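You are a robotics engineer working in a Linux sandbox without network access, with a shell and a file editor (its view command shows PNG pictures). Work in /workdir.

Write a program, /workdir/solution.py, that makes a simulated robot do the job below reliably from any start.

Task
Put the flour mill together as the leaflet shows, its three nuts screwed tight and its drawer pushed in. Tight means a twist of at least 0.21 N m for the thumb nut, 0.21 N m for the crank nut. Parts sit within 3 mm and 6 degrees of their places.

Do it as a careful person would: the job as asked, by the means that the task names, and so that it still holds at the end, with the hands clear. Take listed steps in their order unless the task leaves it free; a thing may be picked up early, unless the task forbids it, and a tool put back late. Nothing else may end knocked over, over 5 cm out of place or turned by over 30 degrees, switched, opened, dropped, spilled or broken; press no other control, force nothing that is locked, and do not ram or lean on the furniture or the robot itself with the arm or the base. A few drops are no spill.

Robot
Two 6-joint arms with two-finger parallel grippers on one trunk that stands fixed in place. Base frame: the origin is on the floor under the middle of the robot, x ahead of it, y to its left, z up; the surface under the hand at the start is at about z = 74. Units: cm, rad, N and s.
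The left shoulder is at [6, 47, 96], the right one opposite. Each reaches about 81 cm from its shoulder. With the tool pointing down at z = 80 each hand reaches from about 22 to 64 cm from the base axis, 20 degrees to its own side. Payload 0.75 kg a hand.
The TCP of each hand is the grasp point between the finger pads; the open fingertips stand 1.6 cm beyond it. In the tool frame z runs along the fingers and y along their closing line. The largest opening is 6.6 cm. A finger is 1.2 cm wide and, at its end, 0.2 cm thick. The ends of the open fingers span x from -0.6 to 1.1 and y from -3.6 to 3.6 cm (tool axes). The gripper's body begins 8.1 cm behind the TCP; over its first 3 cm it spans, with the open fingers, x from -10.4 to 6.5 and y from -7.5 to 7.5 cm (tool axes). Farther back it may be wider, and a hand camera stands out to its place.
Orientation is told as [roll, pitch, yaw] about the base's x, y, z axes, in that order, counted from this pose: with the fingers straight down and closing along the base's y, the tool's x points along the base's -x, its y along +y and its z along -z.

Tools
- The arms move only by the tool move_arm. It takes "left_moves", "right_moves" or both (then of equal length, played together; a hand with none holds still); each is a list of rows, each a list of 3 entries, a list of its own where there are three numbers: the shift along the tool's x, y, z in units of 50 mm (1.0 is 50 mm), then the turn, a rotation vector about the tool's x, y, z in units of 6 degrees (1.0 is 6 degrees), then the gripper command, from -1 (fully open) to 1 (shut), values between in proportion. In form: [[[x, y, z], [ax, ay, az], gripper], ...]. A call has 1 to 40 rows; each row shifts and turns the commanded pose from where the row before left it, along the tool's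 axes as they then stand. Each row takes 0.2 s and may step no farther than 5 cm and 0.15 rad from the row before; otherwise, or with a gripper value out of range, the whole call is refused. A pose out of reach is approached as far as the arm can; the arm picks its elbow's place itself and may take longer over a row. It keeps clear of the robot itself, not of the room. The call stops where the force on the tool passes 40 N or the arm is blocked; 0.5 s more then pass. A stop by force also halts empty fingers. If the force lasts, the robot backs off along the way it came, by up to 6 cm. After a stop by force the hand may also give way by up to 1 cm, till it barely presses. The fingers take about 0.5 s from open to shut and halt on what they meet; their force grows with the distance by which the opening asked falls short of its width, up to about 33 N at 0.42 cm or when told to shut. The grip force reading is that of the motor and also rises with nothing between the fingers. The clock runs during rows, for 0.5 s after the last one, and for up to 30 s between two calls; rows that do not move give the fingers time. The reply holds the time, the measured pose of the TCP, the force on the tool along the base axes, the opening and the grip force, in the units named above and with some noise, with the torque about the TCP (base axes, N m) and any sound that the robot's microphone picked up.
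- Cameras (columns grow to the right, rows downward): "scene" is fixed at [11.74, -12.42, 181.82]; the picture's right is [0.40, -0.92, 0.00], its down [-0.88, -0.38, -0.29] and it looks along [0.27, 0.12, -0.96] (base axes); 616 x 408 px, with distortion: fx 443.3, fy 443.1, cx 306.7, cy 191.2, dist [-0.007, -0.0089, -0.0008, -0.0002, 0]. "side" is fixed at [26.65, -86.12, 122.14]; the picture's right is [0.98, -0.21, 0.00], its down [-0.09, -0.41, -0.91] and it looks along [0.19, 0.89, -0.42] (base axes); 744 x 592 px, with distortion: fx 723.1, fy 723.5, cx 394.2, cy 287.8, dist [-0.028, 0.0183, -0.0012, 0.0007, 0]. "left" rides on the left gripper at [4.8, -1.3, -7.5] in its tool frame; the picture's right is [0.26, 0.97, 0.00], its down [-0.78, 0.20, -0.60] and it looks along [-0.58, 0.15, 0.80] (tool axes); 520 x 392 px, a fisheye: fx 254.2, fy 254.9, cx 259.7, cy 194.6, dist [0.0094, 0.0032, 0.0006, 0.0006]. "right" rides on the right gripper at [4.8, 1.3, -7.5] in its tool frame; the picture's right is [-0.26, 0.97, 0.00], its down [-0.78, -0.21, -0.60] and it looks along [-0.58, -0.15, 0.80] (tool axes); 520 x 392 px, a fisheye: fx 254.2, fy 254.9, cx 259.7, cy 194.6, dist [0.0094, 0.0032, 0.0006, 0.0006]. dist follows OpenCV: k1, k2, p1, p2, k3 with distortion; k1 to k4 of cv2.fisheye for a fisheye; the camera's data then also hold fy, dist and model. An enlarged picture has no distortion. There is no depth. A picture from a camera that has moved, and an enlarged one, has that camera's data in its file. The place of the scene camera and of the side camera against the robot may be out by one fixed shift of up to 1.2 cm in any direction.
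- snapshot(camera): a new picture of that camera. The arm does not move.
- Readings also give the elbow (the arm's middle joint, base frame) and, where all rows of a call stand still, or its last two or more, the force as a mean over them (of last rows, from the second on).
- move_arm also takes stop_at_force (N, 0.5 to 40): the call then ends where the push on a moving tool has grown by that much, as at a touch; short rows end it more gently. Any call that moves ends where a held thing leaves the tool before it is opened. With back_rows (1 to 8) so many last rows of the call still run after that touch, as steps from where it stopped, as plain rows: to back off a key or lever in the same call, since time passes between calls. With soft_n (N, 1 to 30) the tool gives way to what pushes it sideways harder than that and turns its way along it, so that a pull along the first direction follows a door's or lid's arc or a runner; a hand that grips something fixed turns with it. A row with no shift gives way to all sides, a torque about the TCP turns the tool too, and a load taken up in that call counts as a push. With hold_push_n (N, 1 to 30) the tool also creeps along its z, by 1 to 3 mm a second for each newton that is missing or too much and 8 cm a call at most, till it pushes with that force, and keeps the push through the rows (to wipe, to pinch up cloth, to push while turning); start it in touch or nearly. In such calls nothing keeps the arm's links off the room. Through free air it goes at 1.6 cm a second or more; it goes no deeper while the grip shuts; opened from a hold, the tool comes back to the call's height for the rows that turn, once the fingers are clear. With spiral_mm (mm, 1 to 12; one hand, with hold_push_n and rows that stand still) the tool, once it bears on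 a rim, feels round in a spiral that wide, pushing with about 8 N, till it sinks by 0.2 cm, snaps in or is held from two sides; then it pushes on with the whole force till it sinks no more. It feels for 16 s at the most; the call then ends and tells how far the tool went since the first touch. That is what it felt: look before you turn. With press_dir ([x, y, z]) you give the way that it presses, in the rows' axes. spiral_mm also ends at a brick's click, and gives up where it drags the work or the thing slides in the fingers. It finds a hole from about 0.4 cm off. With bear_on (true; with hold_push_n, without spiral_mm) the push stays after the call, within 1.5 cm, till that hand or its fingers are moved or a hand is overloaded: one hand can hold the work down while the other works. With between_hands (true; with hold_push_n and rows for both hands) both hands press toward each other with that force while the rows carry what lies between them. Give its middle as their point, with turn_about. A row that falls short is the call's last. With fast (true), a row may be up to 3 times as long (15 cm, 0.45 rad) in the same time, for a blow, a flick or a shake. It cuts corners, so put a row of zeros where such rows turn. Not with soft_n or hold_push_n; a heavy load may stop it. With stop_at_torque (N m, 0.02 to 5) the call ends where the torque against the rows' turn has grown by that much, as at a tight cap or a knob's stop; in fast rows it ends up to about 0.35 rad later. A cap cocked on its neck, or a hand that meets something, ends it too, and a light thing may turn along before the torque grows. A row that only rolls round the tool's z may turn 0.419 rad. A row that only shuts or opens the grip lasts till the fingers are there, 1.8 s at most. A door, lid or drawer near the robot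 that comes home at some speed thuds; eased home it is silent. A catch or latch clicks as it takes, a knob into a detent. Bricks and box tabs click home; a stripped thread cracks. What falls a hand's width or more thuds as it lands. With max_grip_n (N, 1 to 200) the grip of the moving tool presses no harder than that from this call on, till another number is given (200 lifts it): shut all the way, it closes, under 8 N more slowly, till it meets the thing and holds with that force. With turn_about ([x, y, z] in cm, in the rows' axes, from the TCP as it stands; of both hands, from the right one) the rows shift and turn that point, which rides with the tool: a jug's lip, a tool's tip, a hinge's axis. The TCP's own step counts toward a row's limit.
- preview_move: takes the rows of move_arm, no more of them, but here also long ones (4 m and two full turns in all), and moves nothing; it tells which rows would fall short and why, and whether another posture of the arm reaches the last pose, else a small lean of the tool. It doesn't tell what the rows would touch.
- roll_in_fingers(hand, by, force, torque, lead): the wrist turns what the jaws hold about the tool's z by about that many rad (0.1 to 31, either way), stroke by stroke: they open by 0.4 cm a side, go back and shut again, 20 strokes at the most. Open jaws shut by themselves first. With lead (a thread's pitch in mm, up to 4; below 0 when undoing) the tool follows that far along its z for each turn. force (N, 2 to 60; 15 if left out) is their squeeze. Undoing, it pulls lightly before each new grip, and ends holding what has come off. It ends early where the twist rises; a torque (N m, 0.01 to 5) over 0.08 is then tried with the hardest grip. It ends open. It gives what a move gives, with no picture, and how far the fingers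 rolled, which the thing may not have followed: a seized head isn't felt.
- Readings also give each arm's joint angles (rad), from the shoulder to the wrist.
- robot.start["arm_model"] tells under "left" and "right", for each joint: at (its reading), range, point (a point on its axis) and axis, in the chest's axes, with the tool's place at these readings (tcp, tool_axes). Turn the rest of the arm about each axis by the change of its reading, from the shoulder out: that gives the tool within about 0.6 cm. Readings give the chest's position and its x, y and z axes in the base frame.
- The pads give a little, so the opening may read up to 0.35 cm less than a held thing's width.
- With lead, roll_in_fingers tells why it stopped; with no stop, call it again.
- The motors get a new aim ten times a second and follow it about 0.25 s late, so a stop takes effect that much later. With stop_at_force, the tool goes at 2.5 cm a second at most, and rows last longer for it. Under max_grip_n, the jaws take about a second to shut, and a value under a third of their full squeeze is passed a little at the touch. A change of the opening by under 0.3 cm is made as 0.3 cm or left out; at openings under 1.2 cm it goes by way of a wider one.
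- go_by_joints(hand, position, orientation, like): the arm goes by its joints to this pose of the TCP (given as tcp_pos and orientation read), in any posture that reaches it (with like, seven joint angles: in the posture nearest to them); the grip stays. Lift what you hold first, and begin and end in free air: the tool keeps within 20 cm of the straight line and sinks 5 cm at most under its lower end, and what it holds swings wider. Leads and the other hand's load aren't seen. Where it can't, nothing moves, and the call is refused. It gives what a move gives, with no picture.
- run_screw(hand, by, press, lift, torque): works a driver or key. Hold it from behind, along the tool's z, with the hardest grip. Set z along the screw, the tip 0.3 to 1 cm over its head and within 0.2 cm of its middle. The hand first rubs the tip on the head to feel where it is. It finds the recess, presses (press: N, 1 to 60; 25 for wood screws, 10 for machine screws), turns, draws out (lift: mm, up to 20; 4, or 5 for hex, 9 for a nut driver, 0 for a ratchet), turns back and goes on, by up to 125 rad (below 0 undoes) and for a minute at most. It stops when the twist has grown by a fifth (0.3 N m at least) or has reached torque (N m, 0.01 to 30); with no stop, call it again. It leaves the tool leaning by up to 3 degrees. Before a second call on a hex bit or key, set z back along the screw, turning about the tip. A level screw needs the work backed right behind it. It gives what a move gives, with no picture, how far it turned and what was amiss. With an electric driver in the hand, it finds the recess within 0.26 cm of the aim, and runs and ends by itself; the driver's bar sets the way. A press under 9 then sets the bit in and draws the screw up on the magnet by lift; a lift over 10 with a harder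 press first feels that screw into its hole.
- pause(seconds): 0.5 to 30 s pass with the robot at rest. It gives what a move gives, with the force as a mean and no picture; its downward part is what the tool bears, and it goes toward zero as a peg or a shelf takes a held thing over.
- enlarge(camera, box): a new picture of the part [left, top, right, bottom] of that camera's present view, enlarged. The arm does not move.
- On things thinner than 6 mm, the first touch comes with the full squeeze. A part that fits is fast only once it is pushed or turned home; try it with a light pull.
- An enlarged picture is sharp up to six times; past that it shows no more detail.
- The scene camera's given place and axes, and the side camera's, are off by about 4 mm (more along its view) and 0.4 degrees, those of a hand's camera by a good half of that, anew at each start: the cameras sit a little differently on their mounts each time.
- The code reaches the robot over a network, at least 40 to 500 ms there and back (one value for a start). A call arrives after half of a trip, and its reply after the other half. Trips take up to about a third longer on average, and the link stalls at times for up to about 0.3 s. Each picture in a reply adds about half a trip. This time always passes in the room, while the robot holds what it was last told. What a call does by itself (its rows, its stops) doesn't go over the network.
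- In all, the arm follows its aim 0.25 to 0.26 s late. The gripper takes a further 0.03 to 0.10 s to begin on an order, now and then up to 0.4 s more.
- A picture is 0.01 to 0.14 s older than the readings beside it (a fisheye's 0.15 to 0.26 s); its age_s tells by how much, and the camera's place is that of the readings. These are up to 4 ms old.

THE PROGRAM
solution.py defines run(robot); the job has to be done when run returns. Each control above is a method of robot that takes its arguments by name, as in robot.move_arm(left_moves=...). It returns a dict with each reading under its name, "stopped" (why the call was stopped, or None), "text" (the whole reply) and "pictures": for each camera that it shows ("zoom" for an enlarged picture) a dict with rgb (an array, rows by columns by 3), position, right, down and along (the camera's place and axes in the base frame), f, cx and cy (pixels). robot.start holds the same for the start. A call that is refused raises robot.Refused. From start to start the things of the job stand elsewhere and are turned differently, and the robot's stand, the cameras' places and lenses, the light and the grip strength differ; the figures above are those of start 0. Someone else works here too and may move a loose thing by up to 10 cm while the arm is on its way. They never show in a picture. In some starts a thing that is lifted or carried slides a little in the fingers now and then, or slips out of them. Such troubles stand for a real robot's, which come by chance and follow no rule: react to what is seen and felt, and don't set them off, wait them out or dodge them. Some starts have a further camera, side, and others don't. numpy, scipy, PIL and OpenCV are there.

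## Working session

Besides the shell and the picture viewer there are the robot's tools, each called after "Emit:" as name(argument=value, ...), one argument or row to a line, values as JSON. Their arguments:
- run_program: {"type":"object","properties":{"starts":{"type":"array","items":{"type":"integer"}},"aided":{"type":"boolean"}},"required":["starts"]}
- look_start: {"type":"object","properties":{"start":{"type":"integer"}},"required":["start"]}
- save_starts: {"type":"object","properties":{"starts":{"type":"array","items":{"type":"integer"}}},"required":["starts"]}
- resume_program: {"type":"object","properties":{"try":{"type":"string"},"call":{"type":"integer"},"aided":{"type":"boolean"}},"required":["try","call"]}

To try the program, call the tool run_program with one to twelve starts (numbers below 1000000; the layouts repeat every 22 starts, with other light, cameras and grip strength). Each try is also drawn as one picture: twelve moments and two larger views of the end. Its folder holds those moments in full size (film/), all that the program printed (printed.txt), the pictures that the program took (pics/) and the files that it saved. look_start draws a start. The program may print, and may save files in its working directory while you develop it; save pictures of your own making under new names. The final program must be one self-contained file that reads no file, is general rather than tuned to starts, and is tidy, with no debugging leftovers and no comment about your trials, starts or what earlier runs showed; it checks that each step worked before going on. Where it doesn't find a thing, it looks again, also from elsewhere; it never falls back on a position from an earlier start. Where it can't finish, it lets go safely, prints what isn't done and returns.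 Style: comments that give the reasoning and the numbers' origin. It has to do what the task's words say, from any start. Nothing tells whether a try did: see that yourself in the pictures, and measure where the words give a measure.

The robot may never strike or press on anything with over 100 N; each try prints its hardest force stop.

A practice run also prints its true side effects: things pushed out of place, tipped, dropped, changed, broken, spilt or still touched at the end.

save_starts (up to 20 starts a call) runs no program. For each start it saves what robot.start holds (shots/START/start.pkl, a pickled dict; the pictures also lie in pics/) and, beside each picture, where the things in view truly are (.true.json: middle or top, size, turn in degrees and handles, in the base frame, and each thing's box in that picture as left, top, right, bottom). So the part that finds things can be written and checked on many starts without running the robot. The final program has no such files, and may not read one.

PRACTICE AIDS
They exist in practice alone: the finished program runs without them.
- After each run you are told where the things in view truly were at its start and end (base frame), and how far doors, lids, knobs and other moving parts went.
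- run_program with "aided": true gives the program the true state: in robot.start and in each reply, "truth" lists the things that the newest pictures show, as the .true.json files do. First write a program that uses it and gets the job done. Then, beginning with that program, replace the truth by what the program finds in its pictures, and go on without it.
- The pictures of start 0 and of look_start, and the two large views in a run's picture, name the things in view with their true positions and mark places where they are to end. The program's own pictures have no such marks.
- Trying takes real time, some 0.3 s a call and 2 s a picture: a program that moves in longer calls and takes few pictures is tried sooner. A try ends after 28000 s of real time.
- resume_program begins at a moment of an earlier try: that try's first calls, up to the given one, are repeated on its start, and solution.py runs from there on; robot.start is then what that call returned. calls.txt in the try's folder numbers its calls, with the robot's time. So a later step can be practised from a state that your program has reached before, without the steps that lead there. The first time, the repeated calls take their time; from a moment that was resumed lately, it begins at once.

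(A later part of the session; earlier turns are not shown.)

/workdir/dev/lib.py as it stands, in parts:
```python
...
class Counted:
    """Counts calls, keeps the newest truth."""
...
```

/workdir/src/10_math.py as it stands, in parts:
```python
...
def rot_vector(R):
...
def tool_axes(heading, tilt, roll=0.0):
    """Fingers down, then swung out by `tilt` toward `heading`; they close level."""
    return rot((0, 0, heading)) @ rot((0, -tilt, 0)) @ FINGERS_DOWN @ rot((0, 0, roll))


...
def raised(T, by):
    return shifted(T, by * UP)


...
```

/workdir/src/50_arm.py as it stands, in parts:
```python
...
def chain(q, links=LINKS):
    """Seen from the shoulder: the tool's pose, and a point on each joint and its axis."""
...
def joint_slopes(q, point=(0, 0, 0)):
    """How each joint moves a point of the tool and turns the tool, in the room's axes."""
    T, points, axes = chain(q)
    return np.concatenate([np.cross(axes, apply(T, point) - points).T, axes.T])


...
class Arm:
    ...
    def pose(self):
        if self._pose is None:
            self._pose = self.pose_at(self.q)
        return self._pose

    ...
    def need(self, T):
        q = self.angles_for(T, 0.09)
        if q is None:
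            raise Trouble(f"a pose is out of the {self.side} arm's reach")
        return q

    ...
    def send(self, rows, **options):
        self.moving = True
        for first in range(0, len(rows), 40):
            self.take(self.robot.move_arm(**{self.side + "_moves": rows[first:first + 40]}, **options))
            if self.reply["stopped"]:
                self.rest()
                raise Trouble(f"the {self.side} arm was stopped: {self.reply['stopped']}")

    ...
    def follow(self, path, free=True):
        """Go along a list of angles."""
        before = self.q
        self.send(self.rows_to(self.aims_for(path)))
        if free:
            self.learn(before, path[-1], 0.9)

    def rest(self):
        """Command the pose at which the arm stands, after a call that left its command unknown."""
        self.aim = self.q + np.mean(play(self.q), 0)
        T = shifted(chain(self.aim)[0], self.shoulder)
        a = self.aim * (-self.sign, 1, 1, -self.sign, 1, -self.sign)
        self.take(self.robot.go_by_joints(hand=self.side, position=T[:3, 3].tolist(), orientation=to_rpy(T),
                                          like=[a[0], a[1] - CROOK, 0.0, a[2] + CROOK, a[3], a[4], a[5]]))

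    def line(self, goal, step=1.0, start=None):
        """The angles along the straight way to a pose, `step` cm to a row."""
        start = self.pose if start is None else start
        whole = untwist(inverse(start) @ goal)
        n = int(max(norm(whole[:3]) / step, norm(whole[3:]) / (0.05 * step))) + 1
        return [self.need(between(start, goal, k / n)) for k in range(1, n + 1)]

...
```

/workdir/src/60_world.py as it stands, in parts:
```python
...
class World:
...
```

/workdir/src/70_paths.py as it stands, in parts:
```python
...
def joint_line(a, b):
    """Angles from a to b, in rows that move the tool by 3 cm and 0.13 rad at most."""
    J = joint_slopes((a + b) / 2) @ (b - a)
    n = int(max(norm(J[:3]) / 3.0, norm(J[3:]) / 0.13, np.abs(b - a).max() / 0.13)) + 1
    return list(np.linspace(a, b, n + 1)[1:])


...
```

Emit:
run_program(
  starts=[0,1],
  aided=true,
)

```text
start 0: the program ran to its end; ended at 300 s after 296 calls; force stops 0; side effects: fm shell is still touched; picture: runs/024_start0/film.png
truly, at the start (base frame, cm): flour mill base middle [46.5, -2.0, 83.5], turned -92.0 degrees; flour drawer middle [38.0, -36.5, 76.2], turned 87.0 degrees; bushing middle [46.3, 39.1, 76.9], turned -93.0 degrees; bushing middle [46.0, 33.1, 76.9], turned -93.0 degrees; spindle middle [52.5, 22.8, 82.1], turned -93.0 degrees; cone burr middle [45.1, 25.7, 77.6], turned -93.0 degrees; burr housing middle [29.4, -10.7, 76.3], turned -30.0 degrees; hopper middle [39.7, -24.7, 76.6], turned -153.0 degrees; spacer middle [53.8, 38.8, 80.4], turned -93.0 degrees; spacer middle [53.5, 32.8, 80.4], turned -93.0 degrees; bridge bar middle [38.5, 33.5, 77.2], turned -93.0 degrees; crank middle [48.8, -26.3, 76.9], turned 87.0 degrees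; thumb nut middle [34.8, 11.6, 74.7], turned 65.0 degrees; thumb nut middle [30.4, 1.7, 74.7], turned -32.0 degrees; crank nut middle [38.4, 21.5, 77.3], turned 87.0 degrees; mill parts board middle [45.9, 30.1, 76.0], turned -93.0 degrees
truly, at the end (base frame, cm): flour mill base middle [46.5, -2.0, 83.5], turned -92.0 degrees; flour drawer middle [38.0, -36.5, 76.2], turned 87.0 degrees; bushing middle [46.3, 39.1, 76.9], turned -93.0 degrees; bushing middle [46.6, -2.0, 80.7], turned -153.0 degrees; spindle middle [46.5, -2.0, 87.6], turned 175.0 degrees; cone burr middle [46.6, -2.0, 83.8], turned 175.0 degrees; burr housing middle [46.5, -1.9, 88.3], turned 87.0 degrees; hopper middle [39.7, -24.7, 76.6], turned -153.0 degrees; spacer middle [53.8, 38.8, 80.4], turned -93.0 degrees; spacer middle [53.5, 32.8, 80.4], turned -93.0 degrees; bridge bar middle [38.5, 33.5, 77.2], turned -93.0 degrees; crank middle [48.8, -26.3, 76.9], turned 87.0 degrees; thumb nut middle [34.8, 11.6, 74.7], turned 65.0 degrees; thumb nut middle [30.4, 1.7, 74.7], turned -32.0 degrees; crank nut middle [38.4, 21.5, 77.3], turned 87.0 degrees; flour mill leaflet middle [64.9, -21.7, 87.3], turned -89.0 degrees
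     le f 254 sup 0.64 odd 0.9 n  258 d [ 0.1 -0.1 -0.4 -0.  -0.  -0. ] 0.05s
      sink 4.55 -> 4.25 [-0.12  0.03  4.52] [-0.54 -1.17  3.97] [3.6, -9.8, -3.4]
      sink 4.52 -> 4.22 [-0.11  0.07  4.34] [-0.26 -1.17  3.73] [3.1, -9.5, -1.6]
      sink 4.34 -> 4.04 [-0.13  0.1   4.05] [-0.05 -1.34  3.62] [5.0, -9.8, -3.0]
      sink 4.05 -> 3.75 [-0.12  0.07  3.85] [ 0.11 -1.56  3.48] [3.3, -7.1, -1.6]
      sink 3.85 -> 3.55 [-0.11  0.09  3.84] [ 0.11 -1.56  3.6 ] [-8.6, 11.8, -0.8]
      sink 3.84 -> 3.54 [-0.13  0.17  3.6 ] [ 0.22 -1.69  3.3 ] [1.4, -4.5, -0.6]
      sink 3.60 -> 3.30 [-0.13  0.17  3.6 ] [ 0.22 -1.69  3.3 ] [-6.3, 12.4, -3.9]
      sink 3.60 -> 3.30 [-0.12  0.17  3.6 ] [ 0.22 -1.69  3.3 ] [-6.6, 12.3, -0.7]
   blocked at 3 6
   fit 278 housing   le f 254 sup 0.52 odd 3.5 n  571 d [ 0.  -0.6 -0.2 -0.9 -0.3  0.3] 0.04s
   fit 278 housing   le f 254 sup 0.63 odd 1.8 n  574 d [-0.  -1.6  0.  -2.3  0.1  1.3] 0.05s
   fit 278 base      le f 254 sup 0.65 odd 0.5 n  260 d [-0.2  0.   0.1 -0.   0.   0. ] 0.04s
      sink 4.80 -> 4.50 [0.18 0.01 4.65] [-1.77 -0.13  0.57] [1.3, -3.5, -0.9]
      sink 4.65 -> 4.35 [0.19 0.01 4.63] [-1.78 -0.17  0.53] [-0.6, 0.2, -0.3]
      sink 4.63 -> 4.33 [0.16 0.01 4.51] [-1.78 -0.17  0.53] [1.8, -4.4, -0.8]
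      sink 4.51 -> 4.21 [0.15 0.01 4.49] [-1.78 -0.17  0.53] [-1.7, 0.7, -1.2]
      sink 4.49 -> 4.19 [0.15 0.01 4.48] [-1.78 -0.17  0.53] [-1.1, 1.1, -1.1]
   blocked at 3 7
   fit 286 housing   le f 254 sup 0.63 odd 0.6 n  574 d [ 0.  -0.  -0.  -0.1 -0.1 -0.2] 0.04s
   fit 286 base      le f 254 sup 0.67 odd 0.5 n  264 d [ 0.  -0.1 -0.1 -0.   0.   0. ] 0.04s
      sink 5.20 -> 4.90 [ 0.02 -0.12  5.18] [-0.15  1.23 -1.93] [-7.2, 13.5, -2.6]
      sink 5.18 -> 4.88 [ 0.02 -0.11  5.17] [-0.15  1.23 -1.93] [-9.1, 15.3, -1.5]
   blocked at 3 8
   fit 291 housing   le f 254 sup 0.63 odd 2.1 n  567 d [-0.   0.3 -0.  -0.  -0.   0.6] 0.05s
   fit 291 base      le f 254 sup 0.65 odd 0.5 n  270 d [-0.1  0.  -0.2 -0.   0.   0. ] 0.04s
      sink 5.80 -> 5.50 [-0.05  0.06  5.78] [-0.25 -0.95  1.69] [6.4, -11.0, -6.8]
      sink 5.78 -> 5.48 [-0.01  0.14  5.58] [ 0.13 -1.09  1.45] [6.5, -12.6, -3.6]
      sink 5.58 -> 5.28 [0.   0.15 5.46] [ 0.34 -1.23  1.49] [6.5, -10.6, -3.5]
      sink 5.46 -> 5.16 [0.02 0.13 5.39] [ 0.38 -1.39  1.56] [4.7, -9.2, -2.9]
      sink 5.39 -> 5.09 [0.03 0.13 5.36] [ 0.38 -1.43  1.52] [3.6, -7.3, -2.2]
   blocked at 3 9
TROUBLE the housing does not go on
== saved 296 trouble clock 299.9

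start 1: the program ran to its end; ended at 263 s after 227 calls; force stops 0; side effects: fm cone is still touched; picture: runs/024_start1/film.png
truly, at the start (base frame, cm): flour mill base middle [47.1, 3.9, 83.5], turned -89.0 degrees; flour drawer middle [44.0, -38.8, 76.2], turned -135.0 degrees; bushing middle [42.9, 41.7, 76.9], turned -100.0 degrees; bushing middle [41.8, 35.8, 76.9], turned -100.0 degrees; spindle middle [47.0, 24.8, 82.1], turned -100.0 degrees; cone burr middle [40.0, 28.5, 77.6], turned -100.0 degrees; burr housing middle [31.1, -22.8, 76.3], turned -43.0 degrees; hopper middle [31.6, -8.6, 76.6], turned 73.0 degrees; spacer middle [50.2, 40.4, 80.4], turned -100.0 degrees; spacer middle [49.2, 34.5, 80.4], turned -100.0 degrees; bridge bar middle [34.4, 37.2, 77.2], turned -100.0 degrees; crank middle [44.9, -22.5, 76.9], turned 71.0 degrees; thumb nut middle [50.8, -11.6, 74.7], turned 104.0 degrees; thumb nut middle [31.7, 4.8, 74.7], turned 103.0 degrees; crank nut middle [32.8, 25.2, 77.3], turned 80.0 degrees; mill parts board middle [41.3, 32.9, 76.0], turned -100.0 degrees
truly, at the end (base frame, cm): flour mill base middle [47.1, 3.9, 83.5], turned -89.0 degrees; flour drawer middle [44.0, -38.8, 76.2], turned -135.0 degrees; bushing middle [42.9, 41.7, 76.9], turned -100.0 degrees; bushing middle [47.2, 4.0, 81.1], turned -150.0 degrees; spindle middle [49.1, 5.6, 87.6], turned 3.0 degrees; cone burr middle [48.9, 5.4, 87.0], turned -180.0 degrees; burr housing middle [31.1, -22.8, 76.3], turned -43.0 degrees; hopper middle [31.6, -8.6, 76.6], turned 73.0 degrees; spacer middle [50.2, 40.4, 80.4], turned -100.0 degrees; spacer middle [49.2, 34.5, 80.4], turned -100.0 degrees; bridge bar middle [34.4, 37.2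, 77.2], turned -100.0 degrees; crank middle [44.9, -22.5, 76.9], turned 71.0 degrees; thumb nut middle [50.8, -11.6, 74.7], turned 104.0 degrees; thumb nut middle [31.7, 4.8, 74.7], turned 103.0 degrees; crank nut middle [32.8, 25.2, 77.3], turned 80.0 degrees; flour mill leaflet middle [64.9, -17.0, 87.3], turned -90.0 degrees
.52 odd 0.4 n  176 d [-0.1 -0.  -0.   0.   0.1 -0.1] 0.06s
   fit 200 spindle   le f 625 sup 0.58 odd 1.2 n  152 d [-0.3 -0.1  0.5  0.1  0.1 -0. ] 0.02s
      sink 4.15 -> 3.85 [-0.07  0.19  3.76] [-0.38 -0.3   0.05] [5.3, -6.9, -1.3]
      sink 3.76 -> 3.46 [-0.04  0.22  3.34] [-0.74 -0.68 -0.01] [3.4, -5.0, 0.3]
      sink 3.34 -> 3.04 [-0.01  0.23  3.01] [-1.   -1.05 -0.08] [2.6, -3.1, 1.0]
      sink 3.01 -> 2.71 [-0.01  0.24  3.  ] [-0.92 -1.04  0.  ] [-5.3, 7.2, -0.8]
      sink 3.00 -> 2.70 [0.05 0.15 2.95] [-1.15 -1.32 -0.07] [1.9, -1.3, 1.0]
   blocked at 2.46 6
   fit 208 burr      le f 633 sup 0.47 odd 1.1 n  179 d [-0.2 -0.1  0.  -0.1  0.2 -0.1] 0.06s
   fit 208 spindle   le f 633 sup 0.44 odd 2.6 n  170 d [-0.4  1.   0.6 -0.   0.4 -0.1] 0.03s
   fit 208 spindle   le f 633 sup 0.56 odd 2.0 n  158 d [-0.1 -0.3  0.3 -3.   2.4  0.9] 0.04s
      sink 3.78 -> 3.48 [-0.14 -0.02  3.44] [ 2.79 -2.26 -0.99] [3.5, -4.7, 1.3]
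      sink 3.44 -> 3.14 [-0.1  -0.02  3.43] [ 2.7  -2.39 -0.96] [-0.4, -0.7, 1.7]
      sink 3.43 -> 3.13 [-0.05 -0.04  3.41] [ 2.67 -2.51 -1.  ] [2.6, -3.8, 2.1]
   blocked at 2.46 7
   fit 214 burr      le f 623 sup 0.50 odd 0.8 n  176 d [-0.1 -0.  -0.1 -0.1  0.2 -0.1] 0.05s
   fit 214 spindle   le f 623 sup 0.57 odd 4.4 n  173 d [-1.6  0.   0.9 -0.5  1.3  0. ] 0.02s
      sink 4.11 -> 3.81 [-0.09  0.07  3.98] [ 0.74 -1.23  0.15] [-6.0, 5.0, -1.3]
      sink 3.98 -> 3.68 [-0.03 -0.02  3.9 ] [ 0.52 -1.27  0.22] [-2.3, 2.1, -0.3]
      sink 3.90 -> 3.60 [-0.02 -0.02  3.89] [ 0.52 -1.28  0.22] [0.0, -0.2, 1.2]
   blocked at 2.46 8
   fit 220 burr      le f 589 sup 0.52 odd 0.5 n  165 d [-0.1  0.  -0.   0.1  0.1 -0.1] 0.06s
   fit 220 spindle   le f 589 sup 0.51 odd 2.5 n  180 d [-0.4 -0.8  0.8 -0.1  0.2  0.2] 0.02s
   fit 220 spindle   le f 589 sup 0.61 odd 2.0 n  160 d [-1.2 -0.4  1.9  0.7 -0.2  2. ] 0.05s
      sink 4.53 -> 4.23 [0.07 0.32 4.13] [-0.94 -0.17 -1.87] [6.6, -7.4, -1.3]
      sink 4.13 -> 3.83 [0.21 0.33 3.78] [-1.36 -0.75 -1.9 ] [3.3, -3.8, -0.2]
      sink 3.78 -> 3.48 [0.17 0.13 3.69] [-1.74 -1.11 -1.94] [1.5, -1.9, 1.6]
      sink 3.69 -> 3.39 [0.07 0.13 3.44] [-1.73 -1.13 -1.9 ] [1.4, -1.8, 2.5]
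      sink 3.44 -> 3.14 [0.11 0.27 3.23] [-1.62 -1.14 -1.89] [1.3, -2.4, 0.7]
      sink 3.23 -> 2.93 [0.03 0.26 3.16] [-1.53 -1.   -1.91] [-4.1, 5.6, -0.2]
      sink 3.16 -> 2.86 [-0.01  0.22  3.13] [-1.52 -1.   -1.9 ] [-1.2, 3.4, -0.5]
   blocked at 2.46 9
TROUBLE the burr does not go on
== saved 227 trouble clock 263.0
```

```bash
cd /workdir; sed -n '/##### spindle/,/blocked at 3 1/p' runs/024_start0/printed.txt | cut -c1-130 | grep -v "le f 254" | head -150
```

```text
##### spindle 0
choose spindle (np.float64(-1.01), 'left', (240, 35), 270, 180)
   fit 61 spindle   le f 431 sup 0.68 odd 2.1 n  420 d [ 0.3  0.1  0.   0.  -0.  -0.4] 0.03s
in hand [ 0.32  1.4   1.95  1.12 -0.2  -1.06] gap 0.89
== saved 70 held_spindle clock 76.7
  gate 1.8 base
      over [0.01 0.09 2.51] [0.45 0.07 0.25]
      over [-0.06  0.09  2.16] [ 0.59 -0.25 -0.13]
      sink 2.16 -> 1.86 [-0.1  -0.01  2.07] [ 0.54 -0.11 -0.14] [-2.4, 3.3, 0.9]
      sink 2.07 -> 1.77 [-0.09 -0.11  1.89] [ 0.3   0.03 -0.31] [1.7, -3.9, 4.6]
      sink 1.89 -> 1.59 [-0.03 -0.08  1.59] [ 0.3   0.04 -0.2 ] [1.5, -1.6, 0.5]
      sink 1.59 -> 1.35 [ 0.07 -0.02  1.29] [ 0.31  0.04 -0.04] [0.8, -1.3, 1.7]
      sink 1.29 -> 0.50 [ 0.06 -0.16  0.49] [-0.34 -0.06 -0.21] [1.3, -0.8, 1.7]
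sink True
      sink 0.49 -> 0.19 [ 0.06 -0.16  0.22] [-0.34 -0.06 -0.22] [1.2, -1.5, 2.0]
      sink 0.22 -> -0.08 [ 0.02 -0.18  0.18] [-0.43  0.   -0.22] [1.1, -1.0, 3.2]
      sink 0.18 -> -0.12 [ 0.01 -0.21  0.18] [-0.51 -0.12 -0.46] [-3.9, 4.5, 3.5]
sink False
   fit 91 spindle   le f 380 sup 0.63 odd 1.2 n  406 d [ 0.2  1.  -0.6  1.4 -0.2 -0.5] 0.06s
True rel [-0.02  0.12  5.98] lean 1.0 yaw 179.1
   truth spindle [46.6, -1.9, 87.6] yaw 179.0 tilt 0 | belief [46.81 -1.9  87.73] yaw 86.8 tilt 0.9
   truth base [46.5, -2.0, 83.5] yaw -92.0 tilt 0 | belief [46.57 -1.86 83.5 ] yaw -92.3 tilt 0.0
== saved 92 spindle clock 99.8
##### burr 0
choose burr (np.float64(-1.31), 'left', (75, 42), 90, 180)
   fit 97 burr      le f 853 sup 0.62 odd 3.9 n  243 d [-0.3 -0.3  0.5 -0.1 -0.1  0.2] 0.02s
   fit 100 burr      le f 858 sup 0.64 odd 0.9 n  307 d [ 0.  -0.2  0.2  0.1  0.   0.1] 0.07s
   fit 106 burr      le f 740 sup 0.60 odd 0.7 n  289 d [ 0.1 -0.3 -0.7  0.5  0.1 -0.2] 0.05s
in hand [-0.55 -0.92 -1.04  0.02  0.23  0.41] gap 2.31
== saved 106 held_burr clock 117.6
   fit 110 burr      le f 555 sup 0.65 odd 0.7 n  216 d [ 0.1  0.  -0.1 -0.  -0.   0.1] 0.05s
   fit 110 spindle   le f 555 sup 0.74 odd 2.4 n  162 d [0.2 0.5 0.7 0.1 0.  0.5] 0.01s
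  gate 13.2 spindle
   fit 113 burr      le f 644 sup 0.61 odd 0.2 n  251 d [-0. -0.  0.  0.  0. -0.] 0.05s
   fit 113 spindle   le f 644 sup 0.67 odd 0.6 n  133 d [ 0.1 -0.2 -0.2  0.  -0.   0.2] 0.01s
      over [-0.04  0.05 13.95] [ 0.26  0.16 -0.32]
      over [ 0.05 -0.04 13.73] [ 0.35 -0.1  -0.11]
      sink 13.73 -> 13.43 [ 0.09 -0.08 13.41] [ 0.35 -0.1  -0.41] [6.3, -10.2, -0.2]
      sink 13.41 -> 13.11 [ 0.12 -0.04 13.25] [ 0.54 -0.25 -0.49] [6.6, -8.6, 0.5]
      sink 13.25 -> 12.95 [ 0.09  0.03 13.1 ] [ 0.63 -0.36 -0.45] [5.7, -8.3, 0.1]
      sink 13.10 -> 12.80 [-0.01  0.06 12.81] [ 0.62 -0.37 -0.18] [5.5, -8.6, -0.3]
  gate 12.07 spindle
   fit 121 burr      le f 663 sup 0.59 odd 0.2 n  260 d [ 0.   0.  -0.   0.  -0.1 -0.1] 0.06s
   fit 121 spindle   le f 663 sup 0.71 odd 0.7 n   93 d [-0.2 -0.1  0.   0.   0.   0. ] 0.01s
      over [-0.    0.05 12.73] [ 0.75 -0.58 -0.21]
      over [ 0.01  0.07 12.45] [ 0.83 -0.7  -0.18]
      sink 12.45 -> 12.15 [-0.02  0.01 12.12] [ 0.84 -0.62 -0.29] [4.8, -6.1, -0.3]
      sink 12.12 -> 11.82 [ 0.02  0.03 11.88] [ 0.97 -0.97 -0.16] [3.1, -4.3, -0.2]
      sink 11.88 -> 11.62 [ 0.04  0.03 11.66] [ 1.   -1.07 -0.19] [2.7, -4.0, 0.5]
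  gate 10.27 spindle
      sink 11.66 -> 10.97 [ 0.   -0.02 10.94] [ 0.13 -0.19  0.07] [-5.7, 9.7, -3.0]
   fit 129 burr      le f 672 sup 0.60 odd 0.2 n  264 d [ 0.  0. -0. -0. -0. -0.] 0.06s
   fit 129 spindle   le f 672 sup 0.76 odd 0.4 n   39 d [ 0.1 -0.1 -0.1  0.  -0.   0. ] 0.01s
      over [ 0.05  0.03 10.76] [ 0.17 -0.37  0.13]
      over [ 0.03  0.   10.65] [ 0.07 -0.3   0.11]
      sink 10.65 -> 10.35 [ 0.13  0.04 10.54] [ 0.18 -0.33  0.1 ] [-0.5, 2.2, 0.4]
      sink 10.54 -> 10.24 [ 0.06 -0.01 10.18] [ 0.09 -0.21 -0.11] [1.9, -3.4, 1.3]
      sink 10.18 -> 9.88 [0.06 0.03 9.93] [ 0.   -0.1   0.08] [-5.2, 9.1, -2.7]
  gate 2.46 spindle
      sink 9.93 -> 8.43 [0.04 0.02 8.48] [ 0.09 -0.32  0.01] [-0.4, -1.5, 1.7]
      sink 8.48 -> 6.98 [0.01 0.01 7.07] [ 0.14 -0.26 -0.06] [1.1, 0.0, 0.6]
      sink 7.07 -> 5.57 [0.08 0.04 5.7 ] [ 0.12 -0.27  0.03] [0.5, -0.8, 1.1]
      sink 5.70 -> 4.20 [0.06 0.02 4.32] [ 0.14 -0.29  0.01] [0.1, -0.9, 1.7]
      sink 4.32 -> 3.16 [0.11 0.11 3.31] [ 0.15 -0.21  0.18] [0.3, -0.1, 1.6]
   fit 141 burr      le f 646 sup 0.52 odd 0.8 n  222 d [ 0.  -0.2  0.1  0.  -0.  -0.1] 0.07s
   fit 141 spindle   le f 646 sup 0.52 odd 2.1 n  148 d [-0.2 -0.7 -0.5 -0.  -0.1  0.7] 0.04s
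   fit 141 spindle   le f 646 sup 0.63 odd 2.0 n  150 d [ 0.  -0.6 -1.1  2.7 -1.   2.1] 0.05s
      over [ 0.06 -0.11  3.1 ] [ 2.68 -0.89 -2.52]
      over [ 0.13 -0.06  2.88] [ 2.8  -1.07 -2.42]
      sink 2.88 -> 2.58 [0.18 0.01 2.78] [ 2.91 -1.28 -2.52] [0.8, -0.8, 2.9]
      sink 2.78 -> 2.48 [0.14 0.01 2.67] [ 2.99 -1.37 -2.22] [0.1, -0.3, 1.9]
      sink 2.67 -> 2.37 [ 0.1  -0.03  2.48] [ 2.85 -0.9  -2.55] [-5.3, 9.8, 0.0]
      sink 2.48 -> 2.18 [ 0.1  -0.03  2.47] [ 2.85 -0.9  -2.55] [-4.1, 7.1, 1.5]
      sink 2.47 -> 2.17 [0.23 0.07 2.48] [ 3.22 -1.39 -2.58] [-0.3, -2.3, 4.8]
   blocked at 2.46 0
   fit 151 burr      le f 665 sup 0.46 odd 1.0 n  228 d [-0.1 -0.2  0.1 -0.1  0.1  0. ] 0.07s
   fit 151 spindle   le f 665 sup 0.51 odd 2.3 n  149 d [-0.7  0.5  0.  -0.1 -0.1 -0.5] 0.03s
   fit 151 spindle   le f 665 sup 0.61 odd 1.5 n  138 d [-0.6  0.5 -0.5  2.5 -0.7 -1. ] 0.05s
      over [ 0.12 -0.1   3.01] [ 2.43 -0.82  1.  ]
      over [ 0.17 -0.    2.92] [ 2.6  -1.03  1.16]
      sink 2.92 -> 2.62 [ 0.03 -0.08  2.56] [ 2.41 -0.84  1.22] [2.6, -4.5, -0.4]
      sink 2.56 -> 2.26 [0.12 0.12 2.6 ] [ 3.04 -1.1   1.02] [0.9, -2.8, 4.4]
      sink 2.60 -> 2.30 [0.12 0.13 2.52] [ 3.15 -1.13  1.02] [1.6, -4.3, 4.9]
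   blocked at 2.46 1
   fit 159 burr      le f 652 sup 0.41 odd 3.3 n  224 d [-0.2 -0.   0.  -1.   0.5 -0.1] 0.07s
   fit 159 burr      le f 652 sup 0.50 odd 1.4 n  222 d [-0.4 -0.7 -0.1 -2.2  0.8 -0.3] 0.04s
   fit 159 spindle   le f 652 sup 0.60 odd 2.8 n  131 d [ 0.   0.1  0.7  0.2 -0.3 -0. ] 0.03s
      over [ 0.02 -0.06  2.87] [-2.08  0.22 -0.05]
      over [0.12 0.02 2.69] [-1.99 -0.05 -0.07]
      sink 2.69 -> 2.39 [0.14 0.04 2.55] [-1.99 -0.05 -0.08] [0.9, -0.2, 2.3]
      sink 2.55 -> 2.25 [0.13 0.04 2.53] [-1.99 -0.04 -0.13] [-0.2, -0.7, 1.9]
      sink 2.53 -> 2.23 [0.08 0.11 2.48] [-1.83  0.07 -0.24] [1.7, -3.0, 2.3]
   blocked at 2.46 2
   fit 167 burr      le f 654 sup 0.52 odd 0.9 n  227 d [ 0.1 -0.1  0.  -0.1 -0.2  0.1] 0.08s
   fit 167 spindle   le f 654 sup 0.60 odd 2.2 n  146 d [-0.1 -0.1  0.1 -0.3 -0.2  0. ] 0.03s
      over [0.06 0.05 3.1 ] [-0.27 -0.79  0.38]
      over [0.09 0.01 2.84] [-0.18 -0.87  0.07]
      sink 2.84 -> 2.54 [0.09 0.03 2.61] [ 0.09 -1.33  0.4 ] [4.5, -7.8, -2.4]
      sink 2.61 -> 2.31 [0.15 0.1  2.45] [ 0.38 -1.36 -0.  ] [4.2, -8.2, 0.2]
      sink 2.45 -> 2.15 [0.02 0.06 2.3 ] [ 0.39 -1.29  0.19] [3.8, -7.2, -1.2]
      sink 2.30 -> 2.01 [0.09 0.04 1.98] [ 0.41 -1.62  0.07] [3.5, -5.2, -0.7]
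      sink 1.98 -> 0.50 [0.04 0.03 0.62] [ 0.24 -0.28  0.21] [-6.2, 8.8, -0.6]
sink True
      sink 0.62 -> 0.32 [0.05 0.03 0.28] [ 0.2  -0.38  0.29] [2.0, -1.3, 1.6]
      sink 0.28 -> -0.02 [0.05 0.04 0.08] [ 0.23 -0.29  0.25] [-6.1, 10.5, 2.5]
      sink 0.08 -> -0.22 [0.1  0.1  0.11] [ 0.31 -0.04  0.  ] [-8.0, 10.7, 2.6]
      sink 0.11 -> -0.19 [0.1  0.1  0.12] [ 0.41 -0.07 -0.  ] [-1.7, 1.3, 3.2]
sink False
   fit 182 burr      le f 899 sup 0.56 odd 3.4 n  280 d [-0.4 -2.  -0.9  5.6 -1.4 -0.7] 0.06s
True rel [0.1  0.2  8.22] lean 0.6 yaw -3.0
   truth burr [46.6, -2.0, 83.8] yaw 175.0 tilt 0 | belief [46.72 -2.   83.82] yaw -95.3 tilt 0.7
   truth base [46.5, -2.0, 83.5] yaw -92.0 tilt 0 | belief [46.55 -1.89 83.5 ] yaw -92.3 tilt 0.1
== saved 183 burr clock 187.8
##### housing 0
choose housing (np.float64(-1.79), 'left', (90, 42), 180, 0)
   fit 188 housing   le f 356 sup 0.72 odd 1.4 n  673 d [-0.1 -0.1  0.2  0.1 -0.1 -0. ] 0.05s
in hand [ 0.27 -1.49  0.32 -0.48 -0.21 -0.24] gap 5.78
== saved 197 held_housing clock 207.6
  gate 12.2 base
      over [ 0.03  0.02 12.74] [-0.13 -0.15  0.23]
      over [-0.01 -0.03 12.31] [-0.13 -0.07  0.24]
      sink 12.31 -> 12.01 [-0.    0.02 12.1 ] [-0.03 -0.33  0.4 ] [7.4, -12.0, -1.9]
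      sink 12.10 -> 11.80 [ 0.09  0.02 11.93] [ 0.02 -0.33  0.11] [6.9, -13.2, -3.4]
  gate 3 base
      sink 11.93 -> 10.43 [-0.02  0.04 10.7 ] [ 0.22 -0.4  -0.02] [1.9, -3.3, -0.5]
      sink 10.70 -> 9.20 [0.03 0.06 9.65] [ 0.37 -0.42 -0.21] [-0.2, -1.0, 0.3]
      sink 9.65 -> 8.15 [0.01 0.06 8.65] [ 0.35 -0.43 -0.23] [0.3, -0.7, -0.2]
      sink 8.65 -> 7.15 [0.03 0.05 7.53] [ 0.21 -0.35 -0.17] [-1.7, 0.2, 0.5]
      sink 7.53 -> 6.03 [0.05 0.04 6.51] [ 0.3  -0.45 -0.15] [-0.5, 0.6, 0.2]
      sink 6.51 -> 5.01 [0.03 0.02 5.42] [ 0.28 -0.38 -0.09] [-0.5, -0.4, -0.8]
      sink 5.42 -> 3.92 [0.01 0.1  4.38] [ 0.37 -0.39 -0.05] [-1.8, 1.2, 0.7]
      sink 4.38 -> 3.70 [0.04 0.11 4.31] [ 0.37 -0.39 -0.05] [-2.5, 1.7, 0.6]
      sink 4.31 -> 3.70 [0.04 0.09 4.27] [ 0.26 -0.3  -0.03] [-3.7, 2.0, -1.0]
      sink 5.31 -> 5.01 [0.01 0.04 5.18] [ 0.06 -0.29 -0.14] [6.5, -13.3, -4.9]
      sink 5.18 -> 4.88 [0.04 0.02 4.89] [ 0.16 -0.55 -0.15] [6.8, -12.2, -6.2]
      sink 4.89 -> 4.59 [0.03 0.04 4.78] [ 0.2  -0.76 -0.06] [4.2, -10.0, -3.7]
      sink 4.78 -> 4.48 [0.05 0.03 4.64] [ 0.31 -0.85 -0.09] [3.8, -7.6, -2.4]
      sink 4.64 -> 4.34 [0.05 0.   4.41] [ 0.3  -0.89 -0.42] [3.7, -10.0, -4.7]
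      sink 4.41 -> 4.11 [0.03 0.04 4.18] [ 0.4  -1.15 -0.32] [3.4, -7.2, -2.9]
      sink 4.18 -> 3.88 [-0.03  0.05  3.83] [ 0.61 -1.28 -0.39] [4.4, -9.1, -2.9]
      sink 3.83 -> 3.53 [-0.    0.04  3.5 ] [ 0.77 -1.58 -0.44] [2.4, -6.0, -2.6]
      sink 3.50 -> 3.20 [0.02 0.06 3.23] [ 0.98 -2.04 -0.31] [0.6, -1.9, -2.0]
      sink 3.23 -> 2.93 [0.02 0.08 3.12] [ 1.09 -2.25 -0.17] [0.1, -2.5, -0.7]
      sink 3.12 -> 2.82 [0.01 0.08 3.1 ] [ 1.03 -2.17 -0.2 ] [-0.7, -0.5, -2.0]
      sink 3.10 -> 2.80 [0.02 0.06 3.07] [ 0.97 -1.92 -0.37] [-7.5, 12.0, -2.7]
   blocked at 3 1
```

```bash
cd /workdir; sed -n '/##### spindle/,/blocked at 2.46 1/p' runs/024_start1/printed.txt | cut -c1-130 | grep -v "le f 254" | head -110
```

```text
##### spindle 0
choose spindle (np.float64(-0.67), 'left', (15, 42), 0, 90)
   fit 63 spindle   le f 420 sup 0.60 odd 3.4 n  435 d [-1.1 -0.5 -0.1  0.1 -0.   0.7] 0.03s
in hand [-0.57  0.08  0.11  0.02  0.64  0.36] gap 0.91
== saved 74 held_spindle clock 93.5
  gate 1.8 base
      over [0.07 0.12 2.37] [0.17 0.34 0.06]
      over [-0.05  0.12  2.  ] [0.42 0.5  0.08]
      sink 2.00 -> 1.70 [-0.14  0.09  1.6 ] [0.61 0.65 0.18] [-3.5, 6.3, 1.1]
      sink 1.60 -> 1.35 [-0.12  0.07  1.3 ] [ 0.63  0.5  -0.05] [1.5, -3.6, 0.9]
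      sink 1.30 -> 0.50 [-0.08  0.11  0.29] [0.02 0.14 0.26] [-0.3, -1.5, 1.3]
sink True
      sink 0.29 -> -0.01 [-0.01  0.11  0.17] [ 0.38  0.03 -0.06] [-6.8, 10.1, 3.3]
      sink 0.17 -> -0.13 [0.08 0.06 0.16] [ 0.43 -0.38 -0.08] [0.7, -3.3, 6.1]
      sink 0.16 -> -0.14 [0.1  0.07 0.15] [ 0.4  -0.58 -0.03] [0.4, -1.7, 6.5]
sink False
   fit 93 spindle   le f 371 sup 0.67 odd 1.6 n  390 d [-1.   0.  -0.4 -0.8  2.5  0.8] 0.06s
True rel [-0.07  0.01  5.97] lean 2.0 yaw 90.8
   truth spindle [47.1, 4.0, 87.6] yaw 1.0 tilt 0 | belief [47.38  3.88 87.72] yaw 1.5 tilt 2.0
   truth base [47.1, 3.9, 83.5] yaw -89.0 tilt 0 | belief [47.11  3.75 83.51] yaw -89.3 tilt 0.0
== saved 94 spindle clock 119.7
##### burr 0
choose burr (np.float64(-0.87), 'left', (0, 42), 180, 0)
   fit 99 burr      le f 829 sup 0.64 odd 3.1 n  227 d [-0.3  0.3  0.3 -0.1 -0.   0.1] 0.02s
   fit 102 burr      le f 848 sup 0.63 odd 1.1 n  287 d [-0.1 -0.3  0.3 -0.  -0.   0. ] 0.06s
   fit 108 burr      le f 727 sup 0.57 odd 2.4 n  238 d [ 2.7  0.1 -0.4  0.2 -0.2 -1.8] 0.04s
in hand [ 2.27  0.48 -1.24  0.56  0.19 -1.3 ] gap 2.26
== saved 108 held_burr clock 137.6
   fit 112 burr      le f 547 sup 0.62 odd 0.9 n  177 d [ 0.2  0.  -0.1  0.   0.  -0.2] 0.06s
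   fit 112 spindle   le f 547 sup 0.69 odd 2.0 n  165 d [-0.3  0.2  0.3  0.   0.1  0.4] 0.02s
  gate 13.2 spindle
   fit 115 burr      le f 681 sup 0.58 odd 0.8 n  222 d [ 0.1  0.1 -0.1  0.1 -0.  -0. ] 0.06s
   fit 115 spindle   le f 681 sup 0.64 odd 1.1 n  135 d [ 0.1 -0.1 -0.3  0.   0.2  0.2] 0.01s
      over [-0.04 -0.05 13.81] [ 0.01 -0.05 -0.4 ]
      over [-0.06  0.03 13.47] [ 0.09 -0.08 -0.54]
      sink 13.47 -> 13.17 [ 0.03  0.06 13.17] [-0.11 -0.34 -0.43] [6.4, -10.5, -0.9]
      sink 13.17 -> 12.87 [ 0.05  0.14 12.85] [-0.18 -0.36 -0.28] [5.5, -11.3, 0.6]
  gate 12.07 spindle
   fit 121 burr      le f 683 sup 0.58 odd 0.3 n  222 d [ 0.   0.  -0.   0.   0.   0.2] 0.07s
   fit 121 spindle   le f 683 sup 0.71 odd 0.4 n  101 d [-0.1 -0.  -0.1 -0.   0.1 -0. ] 0.02s
      over [ 0.15  0.08 12.83] [-0.77 -0.77  0.27]
      over [ 0.09  0.15 12.31] [-0.67 -0.75  0.42]
      sink 12.31 -> 12.01 [ 0.1   0.27 11.94] [-0.71 -0.9   0.35] [3.3, -4.5, 0.6]
      sink 11.94 -> 11.64 [ 0.06  0.15 11.85] [-0.81 -0.96  0.47] [-4.2, 6.8, -1.0]
      sink 11.85 -> 11.62 [ 0.1   0.12 11.62] [-1.07 -1.22  0.54] [1.1, -3.3, 1.1]
  gate 10.27 spindle
      sink 11.62 -> 10.97 [-0.06  0.08 11.08] [ 0.19 -0.1   0.23] [-6.0, 9.9, -2.0]
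   fit 129 burr      le f 688 sup 0.59 odd 0.2 n  222 d [ 0.   0.  -0.   0.  -0.   0.1] 0.07s
   fit 129 spindle   le f 688 sup 0.73 odd 0.9 n   46 d [-0.3 -0.2  0.1  0.  -0.   0. ] 0.01s
      over [ 0.02  0.07 10.76] [-0.22 -0.24  0.56]
      over [ 0.01  0.12 10.54] [-0.28 -0.26  0.8 ]
      sink 10.54 -> 10.24 [ 0.04  0.15 10.23] [-0.04 -0.15  0.82] [-2.2, 4.3, -0.2]
      sink 10.23 -> 9.93 [ 0.08  0.   10.18] [-0.33 -0.34  0.58] [0.3, -1.2, 2.1]
      sink 10.18 -> 9.88 [ 0.07  0.07 10.02] [-0.29 -0.3   0.64] [-0.5, 0.4, 1.0]
  gate 2.46 spindle
      sink 10.02 -> 8.52 [-0.   -0.03  8.75] [-0.25 -0.17  0.03] [0.2, -0.3, 2.1]
      sink 8.75 -> 7.25 [0.1  0.13 7.36] [-0.18 -0.16  0.08] [-0.7, -0.1, 1.7]
      sink 7.36 -> 5.86 [0.04 0.18 6.01] [-0.23 -0.1   0.06] [1.4, -0.8, 1.3]
      sink 6.01 -> 4.51 [0.02 0.34 4.57] [-0.21 -0.23  0.43] [0.4, -0.2, 2.2]
      sink 4.57 -> 3.16 [0.08 0.17 3.34] [-0.07 -0.2   0.25] [-3.6, 6.2, 0.4]
   fit 141 burr      le f 671 sup 0.52 odd 0.3 n  188 d [-0. -0.  0. -0. -0.  0.] 0.07s
   fit 141 spindle   le f 671 sup 0.50 odd 1.8 n  166 d [ 1.1  0.5 -0.3  0.1 -0.3  0.1] 0.03s
   fit 141 spindle   le f 671 sup 0.55 odd 2.0 n  158 d [ 1.2  0.3 -1.3 -0.7  2.8 -0.1] 0.05s
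      over [-0.04  0.01  3.47] [ 0.21 -3.18  0.12]
      over [-0.02  0.01  3.4 ] [ 0.37 -3.18  0.17]
      sink 3.40 -> 3.10 [-0.02  0.    3.39] [ 0.37 -3.06  0.1 ] [-1.2, 1.4, 0.7]
      sink 3.39 -> 3.09 [0.01 0.   3.38] [ 0.29 -3.19  0.2 ] [0.2, -1.1, 1.0]
   blocked at 2.46 0
   fit 148 burr      le f 628 sup 0.48 odd 1.0 n  177 d [-0.2 -0.1  0.1 -0.  -0.  -0. ] 0.07s
   fit 148 spindle   le f 628 sup 0.46 odd 2.5 n  173 d [-0.7  0.2  0.8 -0.2  1.  -0.3] 0.03s
   fit 148 spindle   le f 628 sup 0.56 odd 1.4 n  161 d [ 0.8 -0.2 -0.5 -1.4  1.8 -0.7] 0.05s
      sink 4.17 -> 3.87 [-0.01  0.08  4.17] [ 0.47 -2.55  1.1 ] [2.3, -6.0, -1.2]
      sink 4.17 -> 3.87 [0.03 0.15 3.9 ] [ 0.27 -2.77  1.13] [2.7, -6.7, -0.3]
      sink 3.90 -> 3.60 [0.02 0.04 3.76] [ 0.2  -2.78  1.23] [-5.9, 8.9, 0.2]
      sink 3.76 -> 3.46 [-0.03  0.01  3.52] [-0.07 -3.    1.4 ] [0.8, -3.2, 0.0]
      sink 3.52 -> 3.22 [-0.02  0.01  3.5 ] [-0.07 -3.06  1.35] [-3.8, 5.2, 0.1]
      sink 3.50 -> 3.20 [-0.02  0.    3.46] [ 0.01 -2.93  1.42] [-2.5, 4.4, 0.0]
   blocked at 2.46 1
```

```bash
cd /workdir; cat > solution.py <<'EOF'
import sys; sys.path.insert(0,'/workdir/dev')
from rig import *
def run(robot):
    w=World(Counted(robot)); L,R=w.arms; w.surroundings=[]
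    R.rest(); R.follow(joint_line(R.q,R.need(pose((27,-52,110),tool_axes(0,0)))))
    L.rest()
    home=pose((44,10,112),tool_axes(-0.8,42*DEG))
    def go():
        L.rest(); L.follow(joint_line(L.q,L.need(raised(home,2)))); L.follow(L.line(home))
    def step(rows,tag):
        q0=L.q; T0=chain(q0)[0]; L.send(rows); T1=chain(L.q)[0]
        print(tag,'dq',((L.q-q0)*1000).round(1),'dp',((T1[:3,3]-T0[:3,3])*10).round(2),'dR',(rot_vector(T0[:3,:3].T@T1[:3,:3])*1000).round(1))
    for tag,d,n,m in (('A3',(0,0,-.3),16,1),('A1',(0,0,-.1),14,1),('B3',(0,0,-.3),5,4),('A6',(0,0,-.6),8,1),('D3',(.21,-.21,0),12,1)):
        go(); print('ideal',(np.linalg.inv(joint_slopes(L.q))[:,:3]@d*m*1000).round(1),'min-norm',(np.linalg.pinv(joint_slopes(L.q)[:3])@d*m*1000).round(1))
        for k in range(n): step([L.row(np.array(d)@chain(L.q)[0][:3,:3])]*m,tag)
    go()
    for k in range(14): step([L.row((0,0,0),(0,0.003,0))],'R3')
    go()
    for k in range(6): step([L.row((0,0,0),(0,0,0))],'Z')
EOF
```

```text
(no output)
```

Emit:
run_program(
  starts=[0],
)

```text
start 0: the program ran to its end; ended at 86 s after 99 calls; force stops 0; side effects: none; picture: runs/025_start0/film.png
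truly, at the start (base frame, cm): flour mill base middle [46.5, -2.0, 83.5], turned -92.0 degrees; flour drawer middle [38.0, -36.5, 76.2], turned 87.0 degrees; bushing middle [46.3, 39.1, 76.9], turned -93.0 degrees; bushing middle [46.0, 33.1, 76.9], turned -93.0 degrees; spindle middle [52.5, 22.8, 82.1], turned -93.0 degrees; cone burr middle [45.1, 25.7, 77.6], turned -93.0 degrees; burr housing middle [29.4, -10.7, 76.3], turned -30.0 degrees; hopper middle [39.7, -24.7, 76.6], turned -153.0 degrees; spacer middle [53.8, 38.8, 80.4], turned -93.0 degrees; spacer middle [53.5, 32.8, 80.4], turned -93.0 degrees; bridge bar middle [38.5, 33.5, 77.2], turned -93.0 degrees; crank middle [48.8, -26.3, 76.9], turned 87.0 degrees; thumb nut middle [34.8, 11.6, 74.7], turned 65.0 degrees; thumb nut middle [30.4, 1.7, 74.7], turned -32.0 degrees; crank nut middle [38.4, 21.5, 77.3], turned 87.0 degrees; mill parts board middle [45.9, 30.1, 76.0], turned -93.0 degrees
truly, at the end (base frame, cm): flour mill base middle [46.5, -2.0, 83.5], turned -92.0 degrees; flour drawer middle [38.0, -36.5, 76.2], turned 87.0 degrees; bushing middle [46.3, 39.1, 76.9], turned -93.0 degrees; bushing middle [46.0, 33.1, 76.9], turned -93.0 degrees; spindle middle [52.5, 22.8, 82.1], turned -93.0 degrees; cone burr middle [45.1, 25.7, 77.6], turned -93.0 degrees; burr housing middle [29.4, -10.7, 76.3], turned -30.0 degrees; hopper middle [39.7, -24.7, 76.6], turned -153.0 degrees; spacer middle [53.8, 38.8, 80.4], turned -93.0 degrees; spacer middle [53.5, 32.8, 80.4], turned -93.0 degrees; bridge bar middle [38.5, 33.5, 77.2], turned -93.0 degrees; crank middle [48.8, -26.3, 76.9], turned 87.0 degrees; thumb nut middle [34.8, 11.6, 74.7], turned 65.0 degrees; thumb nut middle [30.4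, 1.7, 74.7], turned -32.0 degrees; crank nut middle [38.4, 21.5, 77.3], turned 87.0 degrees; pusher middle [36.1, -63.8, 79.6], turned -90.0 degrees
 -6.3 -0.1 -7.  -0. ]
D3 dq [ 0.4 -1.   0.5 -0.4 -1.5  0.5] dp [0.1 0.1 0.5] dR [-0. -2. -0.]
D3 dq [  0.4  -0.4 -12.2  -1.1   1.7  -0.1] dp [ 0.9 -0.8  5.3] dR [  0.3 -11.   -0.8]
D3 dq [ -0.2   5.3 -11.5   0.5   1.2   0.1] dp [ 1.5 -1.5  2. ] dR [-0.3 -5.   0.7]
D3 dq [  0.3  10.6 -15.4  -0.1   6.8   0.2] dp [ 2.  -1.7  0.1] dR [-0.  2.  0.]
D3 dq [ -0.2  11.6 -15.2   0.1   1.5  -0.3] dp [ 2.5 -2.5  0.1] dR [ 0. -2. -0.]
D3 dq [ -0.   10.1 -14.    0.2   5.9  -0.2] dp [ 1.8 -1.7 -0.2] dR [-0.  2.  0.]
D3 dq [ -0.5  11.5 -17.6   0.5   4.1  -0.8] dp [ 2.3 -2.5  0.8] dR [ 0. -2. -0.]
D3 dq [  0.2  10.4 -14.1  -0.1   3.7   0.1] dp [ 2.1 -1.9 -0.1] dR [ 0.  0. -0.]
D3 dq [  0.9  13.4 -18.4  -2.4   5.1   3.4] dp [ 2.7 -2.4 -0.1] dR [ 1.4 -0.   1.5]
D3 dq [ -0.   10.  -14.9   0.2   7.   -0.3] dp [ 1.7 -1.6  0. ] dR [0. 2. 0.]
D3 dq [ -0.9  13.3 -18.5   2.5   5.1  -3.7] dp [ 2.5 -2.5 -0.1] dR [-1.4  0.  -1.5]
D3 dq [  0.3   8.7 -14.5  -2.6   5.8   1.6] dp [ 1.4 -1.7  0.6] dR [ 2.  0. -0.]
R3 dq [ 1.   0.1  0.2 -8.7  9.1  9.1] dp [-1.6  0.3 -1.3] dR [6.7 9.  3. ]
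R3 dq [-0.2 -0.2 -0.4  0.2  0.6 -0.3] dp [-0.1 -0.   0.2] dR [ 0. -0.  0.]
R3 dq [ 0.   0.  -0.7  0.   0.7 -0. ] dp [-0.   0.   0.2] dR [ 0.  0. -0.]
R3 dq [-2.3 -1.1  1.6  9.7  1.1 -5.4] dp [-0.2  0.6 -0.3] dR [-6.   2.   2.2]
R3 dq [ 0.3  0.2 -4.9 -2.1  7.8 -0.1] dp [-0.5  0.2  1. ] dR [ 1.7  3.  -1.5]
R3 dq [-0.5 -0.6 -7.1  1.5  9.6 -2.2] dp [-0.5  0.4  2.1] dR [-0.7  2.  -0.7]
R3 dq [ 0.   0.1 -0.7  0.   0.7 -0. ] dp [0.  0.  0.2] dR [ 0. -0. -0.]
R3 dq [-0.2  0.3 -1.1  0.2  0.8 -0.3] dp [ 0.  -0.1  0.2] dR [ 0. -0.  0.]
R3 dq [ 0.   0.2 -8.7 -2.6 15.6  6.6] dp [-1.2  0.5  1.6] dR [2.6 7.  5.3]
R3 dq [ 0.1 -0.2 -1.6  1.1 -0.3 -0.7] dp [0.3 0.  0.8] dR [-1. -2. -0.]
R3 dq [ 0.2  0.2 -7.2 -0.3  9.  -0.6] dp [-0.3  0.3  1.8] dR [ 0.3  2.  -0.7]
R3 dq [ 0.8  0.3 -0.8 -2.3  0.5  3.4] dp [0.1 0.  0.1] dR [ 1.3 -0.   1.5]
R3 dq [-0.2  0.3 -0.7  0.2  0.4 -0.2] dp [ 0.  -0.1  0.1] dR [ 0. -0. -0.]
R3 dq [ -0.4   4.4 -12.5  -0.5  18.2  -1. ] dp [-0.6  0.1  0.7] dR [ 1.4 10.  -0.7]
Z dq [ 0.  -0.6  1.3 -0.2 -2.7  0.1] dp [ 0.1 -0.1  0.1] dR [-0. -2.  0.]
Z dq [ 0.  -0.5  0.7 -0.  -0.2  0. ] dp [-0.1  0.1 -0. ] dR [ 0.  0. -0.]
Z dq [ 0.2 -0.2  0.3 -0.2 -0.1  0.2] dp [-0.   0.1  0. ] dR [-0. -0.  0.]
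Z dq [ 0.2 -0.2  0.3 -0.2 -0.1  0.2] dp [ 0.   0.1 -0. ] dR [ 0.  0. -0.]
Z dq [-0.2 -0.2 -0.   0.2  0.3 -0.2] dp [-0.1 -0.   0.1] dR [0. 0. 0.]
Z dq [ 0.2 -0.2  0.3 -0.2 -0.1  0.2] dp [0.  0.1 0. ] dR [-0. -0.  0.]
```

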